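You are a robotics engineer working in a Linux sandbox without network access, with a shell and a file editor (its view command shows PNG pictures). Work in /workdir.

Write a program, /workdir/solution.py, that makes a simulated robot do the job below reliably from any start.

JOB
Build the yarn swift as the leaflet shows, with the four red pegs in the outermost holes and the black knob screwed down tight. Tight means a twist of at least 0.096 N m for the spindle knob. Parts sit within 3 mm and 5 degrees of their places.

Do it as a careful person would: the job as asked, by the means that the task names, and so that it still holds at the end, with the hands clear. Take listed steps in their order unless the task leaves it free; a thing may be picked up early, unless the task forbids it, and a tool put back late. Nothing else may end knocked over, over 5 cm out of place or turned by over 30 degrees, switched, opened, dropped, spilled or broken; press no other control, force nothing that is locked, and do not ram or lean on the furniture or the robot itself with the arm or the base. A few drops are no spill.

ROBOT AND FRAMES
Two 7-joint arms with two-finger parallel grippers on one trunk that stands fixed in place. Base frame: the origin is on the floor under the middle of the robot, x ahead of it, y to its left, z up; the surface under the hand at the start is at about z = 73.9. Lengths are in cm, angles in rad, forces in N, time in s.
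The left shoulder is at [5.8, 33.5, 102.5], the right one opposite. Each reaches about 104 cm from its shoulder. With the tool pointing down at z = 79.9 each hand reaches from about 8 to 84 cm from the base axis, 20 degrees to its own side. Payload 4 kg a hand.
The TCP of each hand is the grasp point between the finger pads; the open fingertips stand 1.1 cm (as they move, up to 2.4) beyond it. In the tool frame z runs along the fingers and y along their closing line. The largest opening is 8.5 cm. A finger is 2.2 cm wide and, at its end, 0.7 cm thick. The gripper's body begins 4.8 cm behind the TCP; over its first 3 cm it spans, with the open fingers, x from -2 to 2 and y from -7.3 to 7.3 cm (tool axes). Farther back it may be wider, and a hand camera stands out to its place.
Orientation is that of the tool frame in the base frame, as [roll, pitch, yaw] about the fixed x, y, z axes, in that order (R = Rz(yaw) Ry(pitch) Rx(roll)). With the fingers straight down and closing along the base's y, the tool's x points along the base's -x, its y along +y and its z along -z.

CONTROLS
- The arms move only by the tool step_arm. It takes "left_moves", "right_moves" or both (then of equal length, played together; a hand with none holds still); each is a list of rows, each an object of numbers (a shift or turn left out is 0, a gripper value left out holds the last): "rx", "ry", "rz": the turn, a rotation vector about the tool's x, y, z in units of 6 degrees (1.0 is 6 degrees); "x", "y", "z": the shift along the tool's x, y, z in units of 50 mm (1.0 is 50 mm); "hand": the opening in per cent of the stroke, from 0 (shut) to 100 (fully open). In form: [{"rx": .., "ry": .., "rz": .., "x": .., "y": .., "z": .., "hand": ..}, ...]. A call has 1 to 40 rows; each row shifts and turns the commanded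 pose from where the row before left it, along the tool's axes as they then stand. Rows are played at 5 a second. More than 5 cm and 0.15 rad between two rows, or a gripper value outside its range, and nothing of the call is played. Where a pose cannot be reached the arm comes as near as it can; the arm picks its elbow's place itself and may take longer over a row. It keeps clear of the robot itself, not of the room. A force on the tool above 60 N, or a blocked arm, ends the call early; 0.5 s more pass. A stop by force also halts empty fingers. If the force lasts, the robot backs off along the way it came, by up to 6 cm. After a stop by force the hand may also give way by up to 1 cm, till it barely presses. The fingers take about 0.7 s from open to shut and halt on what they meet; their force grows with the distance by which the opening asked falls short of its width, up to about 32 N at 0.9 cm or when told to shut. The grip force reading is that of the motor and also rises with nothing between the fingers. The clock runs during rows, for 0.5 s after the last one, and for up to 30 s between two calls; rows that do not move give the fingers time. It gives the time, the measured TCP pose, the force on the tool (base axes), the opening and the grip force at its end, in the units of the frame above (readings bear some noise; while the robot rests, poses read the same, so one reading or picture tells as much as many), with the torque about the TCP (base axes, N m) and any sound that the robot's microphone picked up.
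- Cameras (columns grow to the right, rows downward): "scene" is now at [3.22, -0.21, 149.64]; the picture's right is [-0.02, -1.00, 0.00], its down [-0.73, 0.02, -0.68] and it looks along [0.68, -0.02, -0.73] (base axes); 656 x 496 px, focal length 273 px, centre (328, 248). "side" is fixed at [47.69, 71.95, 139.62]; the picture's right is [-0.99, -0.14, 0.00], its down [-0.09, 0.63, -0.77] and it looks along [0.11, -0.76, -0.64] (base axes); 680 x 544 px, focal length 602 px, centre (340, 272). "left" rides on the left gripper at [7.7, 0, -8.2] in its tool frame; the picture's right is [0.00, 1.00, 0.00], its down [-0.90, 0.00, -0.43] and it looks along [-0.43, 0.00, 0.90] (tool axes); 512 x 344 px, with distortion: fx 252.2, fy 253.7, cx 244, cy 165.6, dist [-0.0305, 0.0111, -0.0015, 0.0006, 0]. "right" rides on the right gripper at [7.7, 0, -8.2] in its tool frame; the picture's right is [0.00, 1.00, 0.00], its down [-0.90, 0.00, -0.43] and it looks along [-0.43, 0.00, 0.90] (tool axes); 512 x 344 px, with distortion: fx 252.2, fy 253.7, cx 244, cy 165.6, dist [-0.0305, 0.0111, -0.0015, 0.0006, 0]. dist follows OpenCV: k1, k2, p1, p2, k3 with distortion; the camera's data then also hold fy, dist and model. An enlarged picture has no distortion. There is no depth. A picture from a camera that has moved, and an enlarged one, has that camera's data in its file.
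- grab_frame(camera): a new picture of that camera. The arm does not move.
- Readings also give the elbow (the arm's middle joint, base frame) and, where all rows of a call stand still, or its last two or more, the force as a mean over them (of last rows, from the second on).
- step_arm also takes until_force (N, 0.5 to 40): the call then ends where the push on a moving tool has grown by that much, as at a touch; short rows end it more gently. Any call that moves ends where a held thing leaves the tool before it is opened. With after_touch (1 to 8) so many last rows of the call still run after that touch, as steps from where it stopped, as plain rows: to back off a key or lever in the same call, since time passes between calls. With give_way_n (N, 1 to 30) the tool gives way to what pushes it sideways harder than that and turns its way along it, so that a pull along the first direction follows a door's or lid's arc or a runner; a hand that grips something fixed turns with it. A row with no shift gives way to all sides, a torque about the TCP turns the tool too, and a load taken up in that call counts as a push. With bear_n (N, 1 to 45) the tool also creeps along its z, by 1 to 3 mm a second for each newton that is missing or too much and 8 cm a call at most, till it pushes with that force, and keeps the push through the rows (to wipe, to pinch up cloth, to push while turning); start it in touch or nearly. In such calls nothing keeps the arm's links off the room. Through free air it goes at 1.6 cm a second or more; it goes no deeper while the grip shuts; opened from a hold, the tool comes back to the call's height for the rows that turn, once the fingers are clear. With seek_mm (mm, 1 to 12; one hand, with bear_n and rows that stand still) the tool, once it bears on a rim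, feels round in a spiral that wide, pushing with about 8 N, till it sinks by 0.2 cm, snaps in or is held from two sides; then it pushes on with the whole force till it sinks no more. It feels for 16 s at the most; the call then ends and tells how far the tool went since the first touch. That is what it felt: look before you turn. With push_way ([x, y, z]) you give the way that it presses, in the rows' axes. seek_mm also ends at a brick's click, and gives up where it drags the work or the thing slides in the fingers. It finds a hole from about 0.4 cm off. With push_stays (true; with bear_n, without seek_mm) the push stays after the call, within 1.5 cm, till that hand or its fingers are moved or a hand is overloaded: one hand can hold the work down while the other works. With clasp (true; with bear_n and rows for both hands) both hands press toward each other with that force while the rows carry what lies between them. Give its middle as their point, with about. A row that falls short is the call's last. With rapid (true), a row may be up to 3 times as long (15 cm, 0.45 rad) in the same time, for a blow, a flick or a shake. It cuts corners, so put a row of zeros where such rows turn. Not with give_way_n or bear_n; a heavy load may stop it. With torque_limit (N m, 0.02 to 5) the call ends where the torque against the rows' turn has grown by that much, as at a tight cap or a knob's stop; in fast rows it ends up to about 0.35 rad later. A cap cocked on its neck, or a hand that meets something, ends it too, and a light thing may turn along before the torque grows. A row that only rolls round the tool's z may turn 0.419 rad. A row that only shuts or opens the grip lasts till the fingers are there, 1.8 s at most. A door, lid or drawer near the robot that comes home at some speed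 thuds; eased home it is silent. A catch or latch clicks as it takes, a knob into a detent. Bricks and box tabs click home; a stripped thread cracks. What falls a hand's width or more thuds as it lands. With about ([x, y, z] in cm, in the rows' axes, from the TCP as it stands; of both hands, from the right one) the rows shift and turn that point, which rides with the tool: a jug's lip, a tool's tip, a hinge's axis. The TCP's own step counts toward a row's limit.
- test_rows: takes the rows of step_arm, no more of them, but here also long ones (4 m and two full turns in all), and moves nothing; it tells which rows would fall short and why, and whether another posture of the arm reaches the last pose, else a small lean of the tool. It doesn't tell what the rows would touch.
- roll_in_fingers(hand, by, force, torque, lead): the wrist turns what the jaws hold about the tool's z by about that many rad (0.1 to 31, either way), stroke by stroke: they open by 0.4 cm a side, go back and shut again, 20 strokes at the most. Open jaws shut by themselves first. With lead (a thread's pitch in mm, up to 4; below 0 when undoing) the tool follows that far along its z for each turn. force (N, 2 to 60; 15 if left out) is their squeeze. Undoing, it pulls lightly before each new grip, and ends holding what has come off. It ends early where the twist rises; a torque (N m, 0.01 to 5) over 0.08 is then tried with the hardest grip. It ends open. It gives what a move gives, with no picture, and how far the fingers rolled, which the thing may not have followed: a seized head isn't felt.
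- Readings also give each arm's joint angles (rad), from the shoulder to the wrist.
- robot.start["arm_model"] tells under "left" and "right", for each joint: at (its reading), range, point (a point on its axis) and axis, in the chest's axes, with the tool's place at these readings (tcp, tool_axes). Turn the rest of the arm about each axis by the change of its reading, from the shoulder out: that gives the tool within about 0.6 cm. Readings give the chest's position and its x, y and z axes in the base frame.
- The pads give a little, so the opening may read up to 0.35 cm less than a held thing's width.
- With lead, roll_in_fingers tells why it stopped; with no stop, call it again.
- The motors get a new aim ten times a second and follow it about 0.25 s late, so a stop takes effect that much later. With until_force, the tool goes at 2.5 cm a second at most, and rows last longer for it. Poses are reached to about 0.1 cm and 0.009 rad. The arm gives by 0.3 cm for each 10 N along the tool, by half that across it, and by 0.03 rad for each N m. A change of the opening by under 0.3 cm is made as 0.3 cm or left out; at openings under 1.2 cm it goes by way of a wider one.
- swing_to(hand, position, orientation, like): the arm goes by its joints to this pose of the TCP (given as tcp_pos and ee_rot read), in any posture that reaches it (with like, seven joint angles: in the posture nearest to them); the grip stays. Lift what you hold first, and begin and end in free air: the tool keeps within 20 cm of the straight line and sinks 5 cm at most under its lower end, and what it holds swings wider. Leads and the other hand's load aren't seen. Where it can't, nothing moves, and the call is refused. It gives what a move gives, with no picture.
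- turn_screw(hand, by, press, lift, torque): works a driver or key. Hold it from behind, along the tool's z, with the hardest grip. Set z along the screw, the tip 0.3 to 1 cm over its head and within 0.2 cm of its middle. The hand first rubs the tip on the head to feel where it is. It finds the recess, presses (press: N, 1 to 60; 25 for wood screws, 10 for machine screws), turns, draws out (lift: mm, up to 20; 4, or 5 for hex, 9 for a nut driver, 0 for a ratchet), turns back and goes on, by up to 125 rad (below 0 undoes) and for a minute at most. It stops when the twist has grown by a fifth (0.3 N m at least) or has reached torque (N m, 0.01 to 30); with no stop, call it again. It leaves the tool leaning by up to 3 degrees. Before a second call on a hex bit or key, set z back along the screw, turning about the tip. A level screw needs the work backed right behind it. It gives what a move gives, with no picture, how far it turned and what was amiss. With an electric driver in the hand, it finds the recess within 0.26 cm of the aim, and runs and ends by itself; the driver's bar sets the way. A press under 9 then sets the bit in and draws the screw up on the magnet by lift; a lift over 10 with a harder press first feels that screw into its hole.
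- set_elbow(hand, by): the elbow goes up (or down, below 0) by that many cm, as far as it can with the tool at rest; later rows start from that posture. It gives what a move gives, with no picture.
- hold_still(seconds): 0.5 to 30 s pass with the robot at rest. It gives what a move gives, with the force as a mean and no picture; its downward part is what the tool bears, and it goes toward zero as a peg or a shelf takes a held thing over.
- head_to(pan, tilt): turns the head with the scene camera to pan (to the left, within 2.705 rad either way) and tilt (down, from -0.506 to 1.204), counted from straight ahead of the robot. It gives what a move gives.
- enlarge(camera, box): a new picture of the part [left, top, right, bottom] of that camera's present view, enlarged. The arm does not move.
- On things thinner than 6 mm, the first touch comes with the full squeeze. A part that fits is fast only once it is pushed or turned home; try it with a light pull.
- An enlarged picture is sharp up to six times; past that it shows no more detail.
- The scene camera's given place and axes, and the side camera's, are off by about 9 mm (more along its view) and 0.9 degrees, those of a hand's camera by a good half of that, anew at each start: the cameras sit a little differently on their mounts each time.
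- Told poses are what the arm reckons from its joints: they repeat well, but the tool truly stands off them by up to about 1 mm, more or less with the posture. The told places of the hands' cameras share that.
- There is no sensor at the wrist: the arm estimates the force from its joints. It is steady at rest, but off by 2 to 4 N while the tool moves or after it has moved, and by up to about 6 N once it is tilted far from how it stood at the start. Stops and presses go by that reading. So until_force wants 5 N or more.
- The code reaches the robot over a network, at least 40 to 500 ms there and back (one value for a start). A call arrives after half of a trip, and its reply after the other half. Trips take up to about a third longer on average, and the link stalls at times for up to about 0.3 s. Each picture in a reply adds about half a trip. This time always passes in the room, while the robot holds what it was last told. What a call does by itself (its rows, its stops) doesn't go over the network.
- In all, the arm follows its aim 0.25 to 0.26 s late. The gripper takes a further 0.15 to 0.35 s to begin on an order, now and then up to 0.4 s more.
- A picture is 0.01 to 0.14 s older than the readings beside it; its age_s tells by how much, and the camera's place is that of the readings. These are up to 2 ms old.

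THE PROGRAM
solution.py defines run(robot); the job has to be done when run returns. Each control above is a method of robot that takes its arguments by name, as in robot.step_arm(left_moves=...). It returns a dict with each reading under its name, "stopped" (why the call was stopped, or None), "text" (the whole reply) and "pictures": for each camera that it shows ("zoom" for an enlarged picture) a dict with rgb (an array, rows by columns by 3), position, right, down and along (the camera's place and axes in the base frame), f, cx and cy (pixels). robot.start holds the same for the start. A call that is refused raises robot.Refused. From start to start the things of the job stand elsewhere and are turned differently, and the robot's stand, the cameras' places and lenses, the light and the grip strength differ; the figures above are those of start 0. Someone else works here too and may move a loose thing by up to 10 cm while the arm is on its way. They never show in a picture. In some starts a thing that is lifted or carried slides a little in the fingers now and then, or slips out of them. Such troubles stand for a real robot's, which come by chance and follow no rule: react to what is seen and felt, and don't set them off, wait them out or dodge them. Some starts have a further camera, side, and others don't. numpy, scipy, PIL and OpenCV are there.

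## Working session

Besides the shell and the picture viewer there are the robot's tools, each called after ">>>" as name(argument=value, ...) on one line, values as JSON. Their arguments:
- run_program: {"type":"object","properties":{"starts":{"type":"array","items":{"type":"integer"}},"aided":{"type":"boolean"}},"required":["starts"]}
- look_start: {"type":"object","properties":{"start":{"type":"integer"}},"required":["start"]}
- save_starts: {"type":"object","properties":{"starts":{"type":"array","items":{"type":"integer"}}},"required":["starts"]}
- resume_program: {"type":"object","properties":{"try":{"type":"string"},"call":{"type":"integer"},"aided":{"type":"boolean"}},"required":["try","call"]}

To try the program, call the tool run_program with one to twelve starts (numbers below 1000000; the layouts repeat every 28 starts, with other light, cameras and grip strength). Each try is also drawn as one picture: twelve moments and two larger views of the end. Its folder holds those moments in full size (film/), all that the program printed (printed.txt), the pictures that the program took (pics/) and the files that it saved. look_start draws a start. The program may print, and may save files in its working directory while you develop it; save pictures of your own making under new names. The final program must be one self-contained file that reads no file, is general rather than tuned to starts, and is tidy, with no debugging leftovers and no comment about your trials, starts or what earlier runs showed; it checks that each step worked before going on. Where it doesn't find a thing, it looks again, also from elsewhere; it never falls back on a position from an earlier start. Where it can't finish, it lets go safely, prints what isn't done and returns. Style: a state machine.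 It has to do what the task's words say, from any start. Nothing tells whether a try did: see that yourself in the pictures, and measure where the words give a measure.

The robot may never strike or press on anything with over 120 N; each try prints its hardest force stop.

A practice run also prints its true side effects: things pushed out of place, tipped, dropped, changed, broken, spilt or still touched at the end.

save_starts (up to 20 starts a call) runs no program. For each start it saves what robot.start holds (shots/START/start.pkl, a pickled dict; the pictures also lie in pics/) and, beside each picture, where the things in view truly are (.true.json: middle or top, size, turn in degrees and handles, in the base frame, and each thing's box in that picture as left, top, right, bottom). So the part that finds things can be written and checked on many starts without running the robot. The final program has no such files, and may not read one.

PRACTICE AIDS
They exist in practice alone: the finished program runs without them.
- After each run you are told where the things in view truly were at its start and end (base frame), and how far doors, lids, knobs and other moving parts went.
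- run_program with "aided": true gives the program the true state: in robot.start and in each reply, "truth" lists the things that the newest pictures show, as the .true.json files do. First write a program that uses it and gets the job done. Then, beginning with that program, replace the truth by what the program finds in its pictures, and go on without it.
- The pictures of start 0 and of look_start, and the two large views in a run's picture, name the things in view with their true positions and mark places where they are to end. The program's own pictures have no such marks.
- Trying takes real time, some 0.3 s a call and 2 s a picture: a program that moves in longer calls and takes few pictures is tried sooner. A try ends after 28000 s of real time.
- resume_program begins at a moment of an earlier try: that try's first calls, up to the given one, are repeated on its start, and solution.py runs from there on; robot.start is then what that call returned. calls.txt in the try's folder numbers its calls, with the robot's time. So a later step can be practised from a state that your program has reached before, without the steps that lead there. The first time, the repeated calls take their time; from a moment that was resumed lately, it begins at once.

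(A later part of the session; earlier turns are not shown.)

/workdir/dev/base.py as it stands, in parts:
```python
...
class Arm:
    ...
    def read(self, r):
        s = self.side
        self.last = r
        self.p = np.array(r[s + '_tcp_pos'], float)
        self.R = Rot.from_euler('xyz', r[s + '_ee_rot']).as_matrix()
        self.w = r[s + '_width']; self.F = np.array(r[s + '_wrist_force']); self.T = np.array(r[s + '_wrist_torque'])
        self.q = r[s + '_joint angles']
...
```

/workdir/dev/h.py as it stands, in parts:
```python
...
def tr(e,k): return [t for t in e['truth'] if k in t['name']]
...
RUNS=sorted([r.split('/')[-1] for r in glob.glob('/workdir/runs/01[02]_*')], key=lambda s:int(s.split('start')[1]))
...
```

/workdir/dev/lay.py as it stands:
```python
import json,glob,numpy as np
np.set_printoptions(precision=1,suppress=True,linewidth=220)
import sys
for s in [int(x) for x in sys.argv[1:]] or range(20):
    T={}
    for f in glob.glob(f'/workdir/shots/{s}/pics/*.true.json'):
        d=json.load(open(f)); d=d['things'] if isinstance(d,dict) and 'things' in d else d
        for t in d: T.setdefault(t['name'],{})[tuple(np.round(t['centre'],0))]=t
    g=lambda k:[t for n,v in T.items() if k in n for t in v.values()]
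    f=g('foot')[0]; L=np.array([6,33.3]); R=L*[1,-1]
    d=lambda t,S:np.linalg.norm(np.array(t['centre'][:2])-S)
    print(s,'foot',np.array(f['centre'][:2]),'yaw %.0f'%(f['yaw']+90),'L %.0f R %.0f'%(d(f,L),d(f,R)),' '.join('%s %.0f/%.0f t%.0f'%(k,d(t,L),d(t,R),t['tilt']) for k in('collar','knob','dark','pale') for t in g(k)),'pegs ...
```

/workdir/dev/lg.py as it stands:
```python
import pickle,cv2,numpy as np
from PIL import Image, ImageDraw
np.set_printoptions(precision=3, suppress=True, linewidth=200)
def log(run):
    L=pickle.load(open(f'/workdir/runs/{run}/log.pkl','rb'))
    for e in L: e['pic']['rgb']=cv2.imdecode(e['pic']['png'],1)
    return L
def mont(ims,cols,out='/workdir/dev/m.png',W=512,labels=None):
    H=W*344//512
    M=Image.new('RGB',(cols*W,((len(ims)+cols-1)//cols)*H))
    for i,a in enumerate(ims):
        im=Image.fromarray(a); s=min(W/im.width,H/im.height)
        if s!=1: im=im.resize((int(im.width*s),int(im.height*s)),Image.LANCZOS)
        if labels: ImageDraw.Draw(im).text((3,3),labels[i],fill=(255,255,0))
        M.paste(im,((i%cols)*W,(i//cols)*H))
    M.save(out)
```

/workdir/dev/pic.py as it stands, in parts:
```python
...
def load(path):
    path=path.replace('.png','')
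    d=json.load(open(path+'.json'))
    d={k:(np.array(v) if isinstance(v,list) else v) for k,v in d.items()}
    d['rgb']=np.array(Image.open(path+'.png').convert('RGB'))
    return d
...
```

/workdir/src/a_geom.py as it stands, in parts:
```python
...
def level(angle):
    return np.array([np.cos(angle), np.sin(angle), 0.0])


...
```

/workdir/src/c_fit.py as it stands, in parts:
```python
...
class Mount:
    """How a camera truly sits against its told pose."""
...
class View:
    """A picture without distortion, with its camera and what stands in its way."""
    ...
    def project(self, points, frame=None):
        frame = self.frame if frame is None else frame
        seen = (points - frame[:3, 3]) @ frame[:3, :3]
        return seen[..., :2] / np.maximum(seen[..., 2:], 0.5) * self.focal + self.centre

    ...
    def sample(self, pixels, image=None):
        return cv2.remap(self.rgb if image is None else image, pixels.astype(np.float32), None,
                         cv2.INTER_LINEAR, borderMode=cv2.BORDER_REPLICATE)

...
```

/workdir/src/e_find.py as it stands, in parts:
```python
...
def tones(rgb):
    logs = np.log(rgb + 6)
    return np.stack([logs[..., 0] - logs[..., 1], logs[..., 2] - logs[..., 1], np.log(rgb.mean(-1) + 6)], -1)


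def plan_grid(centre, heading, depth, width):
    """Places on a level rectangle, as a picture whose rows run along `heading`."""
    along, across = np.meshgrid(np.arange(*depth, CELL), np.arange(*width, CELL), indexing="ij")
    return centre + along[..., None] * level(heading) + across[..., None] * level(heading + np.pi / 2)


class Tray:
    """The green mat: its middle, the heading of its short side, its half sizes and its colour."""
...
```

```bash
cd /workdir && python3 dev/lay.py 28 29 30 31 32 33 34 35 36 37 38 39 40 41 42 43 44 45 46 47; cat shots/0/pics/000_scene.true.json | head -c 1500
```

```text
28 foot [67.4 -1.4] yaw -6 L 71 R 69 collar 84/55 t0 knob 86/52 t0 dark 70/50 t0 pale 49/63 t0 pegs [63, 69, 62, 68] []
29 foot [ 67.3 -11.6] yaw -8 L 76 R 65 collar 89/59 t0 knob 94/55 t0 dark 78/47 t0 pale 53/64 t0 pegs [65, 70, 65, 71] []
30 foot [ 65.1 -15. ] yaw -5 L 76 R 62 collar 94/58 t0 knob 99/56 t0 dark 80/45 t0 pale 54/54 t0 pegs [62, 68, 63, 68] []
31 foot [62.7 -1.1] yaw -11 L 66 R 65 collar 75/47 t0 knob 82/56 t0 dark 66/44 t0 pale 44/69 t0 pegs [61, 67, 60, 66] []
32 foot [ 62.  -11.8] yaw -3 L 72 R 60 collar 85/52 t0 knob 93/49 t0 dark 76/43 t0 pale 47/57 t0 pegs [57, 62, 58, 63] []
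33 foot [64.7 -5.7] yaw -6 L 70 R 65 collar 79/50 t0 knob 92/52 t0 dark 72/46 t0 pale 46/65 t0 pegs [61, 67, 61, 66] []
34 foot [60.5 17.3] yaw 3 L 57 R 74 collar 71/64 t0 knob 75/63 t0 dark 56/54 t0 pale 35/77 t0 pegs [54, 59, 52, 58] []
35 foot [64.8 -2.2] yaw -10 L 69 R 67 collar 80/55 t0 knob 92/51 t0 dark 68/46 t0 pale 47/66 t0 pegs [62, 68, 62, 67] []
36 foot [61.1 -3. ] yaw 0 L 66 R 63 collar 87/59 t0 knob 88/54 t0 dark 69/45 t0 pale 42/61 t0 pegs [53, 59, 54, 59] []
37 foot [74.4 14.7] yaw 4 L 71 R 84 collar 84/70 t0 knob 79/70 t0 dark 69/64 t0 pale 49/82 t0 pegs [66, 72, 65, 71] []
38 foot [70.5 -3.6] yaw -4 L 74 R 71 collar 94/61 t0 knob 95/66 t0 dark 75/53 t0 pale 51/69 t0 pegs [65, 70, 65, 71] []
39 foot [63.3 -0.1] yaw 3 L 66 R 66 collar 81/59 t0 knob 96/64 t0 dark 70/49 t0 pale 42/63 t0 pegs [53, 59, 54, 59] []
40 foot [76.6 15.4] yaw 8 L 73 R 86 collar 87/73 t0 knob 80/71 t0 dark 72/68 t0 pale 50/82 t0 pegs [65, 71, 65, 71] []
41 foot [74.9 20.9] yaw 12 L 70 R 88 collar 84/75 t0 knob 85/81 t0 dark 70/69 t0 pale 47/84 t0 pegs [64, 69, 63, 69] []
42 foot [64.4  6.3] yaw 3 L 64 R 71 collar 78/61 t0 knob 88/63 t0 dark 66/52 t0 pale 40/70 t0 pegs [55, 61, 55, 60] []
43 foot [70.6 18.6] yaw 13 L 66 R 83 collar 86/79 t0 knob 84/68 t0 dark 67/65 t0 pale 43/79 t0 pegs [58, 64, 58, 63] []
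44 foot [63.  18.8] yaw 15 L 59 R 77 collar 79/63 t0 knob 75/72 t0 dark 62/59 t0 pale 34/74 t0 pegs [50, 56, 49, 55] []
45 foot [70.  20.1] yaw 14 L 65 R 83 collar 76/70 t0 knob 83/69 t0 dark 66/66 t0 pale 42/79 t0 pegs [57, 63, 57, 62] []
46 foot [70.7 16.8] yaw 12 L 67 R 82 collar 81/77 t0 knob 87/78 t0 dark 68/64 t0 pale 43/78 t0 pegs [58, 63, 57, 63] []
47 foot [71.6 10.6] yaw 9 L 69 R 79 collar 93/75 t0 knob 71/56 t0 dark 72/61 t0 pale 45/75 t0 pegs [59, 65, 59, 65] []
{"time_s": 0.0, "things": [{"name": "swift foot", "centre": [67.4, -1.4, 78.0], "size": [14.3, 14.3, 7.0], "yaw": -96.0, "tilt": 0, "foot_top_z": [74.5, 81.5], "box": [309, 241, 349, 274]}, {"name": "bearing collar", "centre": [60.8, -29.8, 75.3], "size": [3.2, 3.1, 1.5], "yaw": -61.0, "tilt": 0, "foot_top_z": [74.5, 76.0], "box": [406, 265, 417, 275]}, {"name": "pale swift arm", "centre": [50.0, 12.5, 75.4], "size": [42.1, 3.1, 1.7], "yaw": 82.0, "tilt": 0, "foot_top_z": [74.5, 76.2], "box": [220, 288, 353, 312]}, {"name": "dark swift arm", "centre": [53.6, -18.7, 75.4], "size": [42.1, 3.1, 1.7], "yaw": -96.0, "tilt": 0, "foot_top_z": [74.5, 76.2], "box": [318, 279, 451, 298]}, {"name": "red swift peg", "centre": [68.8, 33.0, 79.0], "size": [1.8, 1.8, 8.6], "yaw": -96.0, "tilt": 0, "foot_top_z": [74.7, 83.3], "box": [225, 240, 235, 257]}, {"name": "red swift peg", "centre": [74.5, 32.5, 79.0], "size": [1.8, 1.8, 8.6], "yaw": -96.0, "tilt": 0, "foot_top_z": [74.7, 83.3], "box": [230, 228, 240, 245]}, {"name": "red swift peg", "centre": [68.2, 27.3, 79.0], "size": [1.8, 1.8, 8.6], "yaw": -96.0, "tilt": 0, "foot_top_z": [74.7, 83.3], "box": [242, 241, 251, 258]}, {"name": "red swift peg", "centre": [73.9, 26.8, 79.0], "size": [1.8, 1.8, 8.6], "yaw": -96.0, "tilt": 0, "foot_top_z": [74.7, 83.3], "box": [246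, 229, 255, 246]}, {"name": "spindle knob", "centre": [58.3, -34.7, 75.9], "size": [3.2, 3.2, 2.9], "yaw": -104.0, "tilt": 0, "foot_top_z": [74.5, 77.4], "box": [424, 269, 434
```

```bash
cd /workdir && grep -h -i -E "reach|short" runs/013_start0/printed.txt | cut -c1-900 | head -5; ls runs/008_start0 runs/007_start0; grep -h -i -E "roll|twist" runs/00[5-8]_start0/printed.txt | cut -c1-500 | head -20; cat > dev/t9.py <<'E'
exec(open('/workdir/dev/h.py').read())
ims=[];lb=[]
for r in RUNS:
    L=log(r); e=[e for e in L if e['tag']=='survey'][0]; v=View(e['pic'],Mount())
    grid = plan_grid(UP * 74.5, 0, (25, 105), (-70, 70)); rgb=v.sample(v.project(grid)); seen=tones(rgb)
    f=tr(e,'foot')[0]; a=(f['yaw']+90)*DEG; P=np.array(f['centre']); P[2]=74.5
    g=plan_grid(P+14*level(a+np.pi/2),a,(-8,5),(-4,6)); c=np.median(tones(v.sample(v.project(g))).reshape(-1,3),0)
    try: T=Tray(v,74.5); ok=T.half.round(1)
    except Setback: ok='FAIL'
    print(r,c.round(2),ok)
    red, blue = seen[..., 0], seen[..., 1]
    green = (red < 0.08) & (blue > -0.5) & (blue < -0.08) & (red + blue < -0.16)
    if type(ok)==str: ims+=[rgb.astype(np.uint8)[::-1,::-1].copy(),np.dstack([green*255]*3).astype(np.uint8)[::-1,::-1].copy()]
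mont(ims,2,W=560)
E
python3 dev/t9.py
```

```text
{'stopped': None, 'text': 'every row is in reach', 'every row is in reach': '', 'truth': [{'name': 'swift foot', 'centre': [67.4, -1.4, 78.0], 'size': [14.3, 14.3, 7.0], 'yaw': -96.0, 'tilt': 0, 'foot_top_z': [74.5, 81.5]}, {'name': 'bearing collar', 'centre': [60.8, -29.8, 75.3], 'size': [3.2, 3.1, 1.5], 'yaw': -61.0, 'tilt': 0, 'foot_top_z': [74.5, 76.0]}, {'name': 'pale swift arm', 'centre': [50.0, 12.5, 75.4], 'size': [42.1, 3.1, 1.7], 'yaw': 82.0, 'tilt': 0, 'foot_top_z': [74.5, 76.2]}, {'name': 'dark swift arm', 'centre': [53.6, -18.7, 75.4], 'size': [42.1, 3.1, 1.7], 'yaw': -96.0, 'tilt': 0, 'foot_top_z': [74.5, 76.2]}, {'name': 'red swift peg', 'centre': [68.8, 33.0, 79.0], 'size': [1.8, 1.8, 8.6], 'yaw': -96.0, 'tilt': 0, 'foot_top_z': [74.7, 83.3]}, {'name': 'red swift peg', 'centre': [74.5, 32.5, 79.0], 'size': [1.8, 1.8, 8.6], 'yaw': -96.0, 'tilt': 0, 'foot_top_z': [74.7, 83.
{'stopped': None, 'text': 'every row is in reach', 'every row is in reach': '', 'truth': [{'name': 'swift foot', 'centre': [67.4, -1.4, 78.0], 'size': [14.3, 14.3, 7.0], 'yaw': -96.0, 'tilt': 0, 'foot_top_z': [74.5, 81.5]}, {'name': 'bearing collar', 'centre': [60.8, -29.8, 75.3], 'size': [3.2, 3.1, 1.5], 'yaw': -61.0, 'tilt': 0, 'foot_top_z': [74.5, 76.0]}, {'name': 'pale swift arm', 'centre': [50.0, 12.5, 75.4], 'size': [42.1, 3.1, 1.7], 'yaw': 82.0, 'tilt': 0, 'foot_top_z': [74.5, 76.2]}, {'name': 'dark swift arm', 'centre': [53.6, -18.7, 75.4], 'size': [42.1, 3.1, 1.7], 'yaw': -96.0, 'tilt': 0, 'foot_top_z': [74.5, 76.2]}, {'name': 'red swift peg', 'centre': [68.8, 33.0, 79.0], 'size': [1.8, 1.8, 8.6], 'yaw': -96.0, 'tilt': 0, 'foot_top_z': [74.7, 83.3]}, {'name': 'red swift peg', 'centre': [74.5, 32.5, 79.0], 'size': [1.8, 1.8, 8.6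], 'yaw': -96.0, 'tilt': 0, 'foot_top_z': [74.7, 83.
runs/007_start0:
calls.txt
film
film.png
pics
printed.txt
solution.py

runs/008_start0:
calls.txt
film
film.png
pics
printed.txt
solution.py
r roll got [67.32 -1.45 84.31] rot(deg) [  -1.07   -0.09 -160.31] w 4.53 F [-0.1 -0.4  0.2] T [-0.18 -0.11  0.08] q7 -2.793 t 173.6  ['fingers rolled: 15.359', 'strokes: 6']
r roll got [67.45 -1.42 84.21] rot(deg) [  -0.14   -0.89 -160.03] w 4.53 F [ 1.2 -0.8 -0.4] T [-0.03 -0.02  0.06] q7 -2.791 t 235.7  ['fingers rolled: 12.566', 'strokes: 5']
r roll got [67.41 -1.35 84.04] rot(deg) [ -0.18  -0.85 -77.01] w 4.53 F [-0.3  0.5  0.2] T [-0.14 -0.28  0.12] q7 -1.417 t 305.7 the twist at the wrist rose to the torque asked for ['fingers rolled: 11.903', 'strokes: 6', 'stopped: the twist at the wrist rose to the torque asked for']
010_start1 [-0.07 -0.24  4.33] [14.7 40.4]
010_start2 [-0.11 -0.32  4.45] [15. 41.]
012_start3 [-0.18 -0.29  4.74] [15.  40.8]
012_start4 [-0.12 -0.19  4.69] [14.8 40.1]
012_start5 [-0.25 -0.3   4.52] [15.1 41.3]
012_start6 [-0.06 -0.31  4.71] [14.5 39.3]
010_start7 [-0.17 -0.22  4.36] [14.5 39.6]
012_start8 [-0.17 -0.27  4.55] [14.3 38.9]
012_start9 [-0.08 -0.29  4.49] [15.  40.8]
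010_start10 [-0.12 -0.15  4.81] [14.8 39.6]
012_start11 [-0.16 -0.24  4.6 ] [14.5 39.1]
010_start12 [-0.21 -0.28  4.46] FAIL
010_start13 [-0.18 -0.27  4.63] [15.4 41.6]
012_start14 [-0.12 -0.22  4.68] [14.9 40.2]
012_start15 [-0.18 -0.18  4.82] [14.9 39.9]
012_start16 [-0.18 -0.28  4.69] [15.6 42. ]
012_start17 [-0.18 -0.17  4.45] [14.4 38.6]
012_start19 [-0.08 -0.21  5.02] [16.1 42.4]
```

View /workdir/dev/m.png

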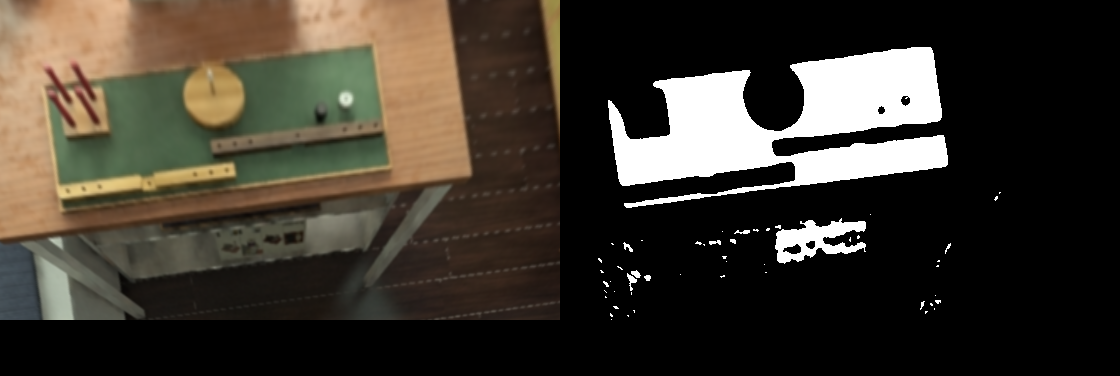

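```bash
cd /workdir; grep -v truth runs/013_start0/printed.txt | cut -c1-400 | head -20; python3 - <<'E'
import re
t=open('/workdir/runs/013_start0/printed.txt').read()
for l in t.split('\n'):
    if "'text'" in l: print(l[:l.find("'truth'")][:1500])
E
tail -5 runs/008_start0/printed.txt | cut -c1-600; cat runs/008_start0/calls.txt | tail -5 | cut -c1-300
```

```text
246.6 (346, 512, 3)
MOVED dropped knob spindle knob [58.3, -34.7, 83.9] [63.8, -22.4, 75.9] -104.0 -126.0
dropped knob 8 [-0.15 -7.29  1.4 ] 73 -126.0
MOVED dropped collar bearing collar [60.8, -29.8, 83.3] [65.7, -25.1, 75.3] -61.0 -67.0
dropped collar 8 [-3.8  -5.38  0.8 ] 0 -67.0
dropped peg 2 [ 9.1  21.52  4.5 ] 0 -96.0
dropped peg 2 [14.8  21.02  4.5 ] 0 -96.0
dropped peg 2 [3.2  6.02 4.3 ] 1 -95.0
dropped peg 2 [14.2  15.22  4.5 ] 0 -96.0
dropped peg 7 [-1.04  5.79  4.3 ] 1 -95.0
dropped peg 7 [ 1.66 20.39  4.5 ] 0 -96.0
dropped peg 7 [-9.94  5.39  4.3 ] 0 -95.0
dropped peg 7 [ 1.06 14.59  4.5 ] 0 -96.0
dropped peg 4 [11.95 -3.62  4.3 ] 0 -95.0
dropped peg 4 [14.75 10.98  4.5 ] 0 -96.0
dropped peg 4 [ 3.15 -4.02  4.3 ] 0 -95.0
dropped peg 4 [1.25 0.48 0.9 ] 90 -70.0
{'stopped': None, 'text': 'every row is in reach', 'every row is in reach': '', 
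{'stopped': None, 'text': 'every row is in reach', 'every row is in reach': '', 
l go [51.8  23.73 91.16] got [51.65 23.87 91.4 ] rot(deg) [ 0.02 -0.01  0.12] w 4.5 F [-3.1  0.8  0. ] T [-0.08 -0.58 -0.18] q7 -0.148 t 435.9  
     pale swift arm [60.6, 6.7, 79.2] 117.0 0 [78.3, 80.1]
     dark swift arm [60.6, 6.6, 79.2] 27.0 0 [78.3, 80.0]
l go [ 51.8   23.73 100.  ] got [ 51.62  23.86 100.12] rot(deg) [ 0.02 -0.01  0.12] w 4.5 F [-2.6  0.7 -1.2] T [-0.07 -0.54 -0.2 ] q7 -0.065 t 438.1  
l go [ 45.  35. 100.] got [ 44.75  35.13 100.11] rot(deg) [-0.26  0.11  0.29] w 4.5 F [-2.9 -0.3  0.1] T [ 0.   -0.5  -0.05] q7 0.021 t 439.8  
170 435.9 s step_arm
171 436.1 s grab_frame
172 438.1 s step_arm
173 439.8 s step_arm
174 439.9 s enlarge
```

```bash
cd /workdir && cp -r src dev/src_old && cat > dev/t10.py <<'E'
exec(open('/workdir/dev/h.py').read())
L=log('013_start0')
for e in L[:12]:
    p=e['pic']; print(e['tag'],e['cam'],p['rgb'].shape,np.round(p['along'],4),np.round(p['position'],3),p['f'],p['cx'],p['cy'],[k for k in p if k not in('rgb','png','along','position','right','down','f','cx','cy')])
import pickle
s=pickle.load(open('/workdir/shots/0/start.pkl','rb')); print({k:(v if k not in('pictures','text','arm_model','truth') else '..') for k,v in s.items()}); print(s['arm_model']['left'])
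E
python3 dev/t10.py
```

```text
start scene (496, 656, 3) [ 0.679 -0.016 -0.734] [  3.22  -0.21 149.64] 273.2 328.0 248.0 ['age_s']
start right (344, 512, 3) [ 0.431  0.002 -0.902] [ 35.89 -14.95 114.37] 252.2 244.0 165.6 ['fy', 'dist', 'model', 'age_s']
start left (344, 512, 3) [ 0.429  0.002 -0.903] [ 42.29  21.31 113.89] 252.2 244.0 165.6 ['fy', 'dist', 'model', 'age_s']
start side (544, 680, 3) [ 0.112 -0.763 -0.636] [ 47.69  71.95 139.62] 601.9 340.0 272.0 ['age_s']
survey scene (496, 656, 3) [ 0.659 -0.    -0.752] [  3.06   0.   149.4 ] 273.2 328.0 248.0 ['age_s']
survey zoom (496, 656, 3) [ 0.659 -0.    -0.752] [  3.06   0.   149.4 ] 941.1 69.7 175.7 ['age_s']
survey zoom (496, 656, 3) [ 0.659 -0.    -0.752] [  3.06   0.   149.4 ] 941.1 565.7 213.6 ['age_s']
survey2 zoom (496, 656, 3) [ 0.659 -0.    -0.752] [  3.06   0.   149.4 ] 560.0 323.9 217.3 ['age_s']
survey2 zoom (496, 656, 3) [ 0.659 -0.    -0.752] [  3.06   0.   149.4 ] 1120.0 20.6 159.9 ['age_s']
survey2 zoom (496, 656, 3) [ 0.659 -0.    -0.752] [  3.06   0.   149.4 ] 1120.0 610.8 209.1 ['age_s']
calib dark right (344, 512, 3) [-0.097  0.003 -0.995] [ 55.2  -33.9  109.97] 252.2 244.0 165.6 ['fy', 'dist', 'model', 'age_s']
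calib dark zoom (346, 512, 3) [-0.097  0.003 -0.995] [ 55.2  -33.9  109.97] 713.1 253.3 174.1 ['age_s']
{'stopped': None, 'text': '..', 'time_s': 0.0, 'left_tcp_pos': [49.97, 21.37, 105.82], 'left_ee_rot': [-3.141, 0.0, 3.141], 'left_wrist_force': [0.0, 0.1, 0.0], 'left_wrist_torque': [-0.01, -0.02, -0.01], 'left_width': 8.53, 'left_finger_force': 0.1, 'left_joint angles': [-0.295, 0.494, -0.911, 1.365, 0.386, 1.468, 2.546], 'left_elbow': [24.38, 39.38, 139.81], 'right_tcp_pos': [43.57, -14.81, 106.16], 'right_ee_rot': [-3.141, 0.002, -3.141], 'right_wrist_force': [-0.1, 0.0, 0.0], 'right_wrist_torque': [-0.02, -0.02, -0.02], 'right_width': 8.53, 'right_finger_force': 0.1, 'right_joint angles': [-0.019, 0.326, -0.653, 1.485, 0.199, 1.395, 2.499], 'right_elbow': [19.09, -33.9, 142.49], 'chest position': [0.01, -0.01, 102.49], 'chest axes': [[1.0, 0.0, 0.0], [0.0, 1.0, 0.0], [0.0, 0.0, 1.0]], 'head pan, tilt': [-0.024, 0.824], 'pictures': '..', 'arm_model': '..'}
{'at': [-0.29531, 0.49323, -0.91054, 1.36415, 0.38502, 1.46747, 2.54661], 'range': [[-3.05433, 3.05433], [-2.19911, 2.19911], [-3.05433, 3.05433], [0.03491, 2.53073], [-3.05433, 3.05433], [-2.04204, 2.04204], [-3.05433, 3.05433]], 'point': [[6.0, 33.0, -12.84], [5.84, 33.51, 0.0], [15.19, 37.02, 18.53], [24.41, 39.42, 37.3], [41.27, 27.3, 35.38], [49.98, 21.38, 34.28], [49.97, 21.36, 17.54]], 'axis': [[0.0, 0.0, -1.0], [-0.291, 0.9567, 0.0], [0.453, 0.1378, 0.8808], [0.4871, 0.7893, -0.374], [0.8238, -0.5574, -0.1035], [0.5604, 0.8282, -0.0004], [-0.0004, -0.0002, -1.0]], 'slides': [False, False, False, False, False, False, False], 'tcp': [49.96, 21.36, 3.33], 'tool_axes': [[-1.0, -0.0001, 0.0004], [-0.0001, 1.0, -0.0002], [-0.0004, -0.0002, -1.0]]}
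```

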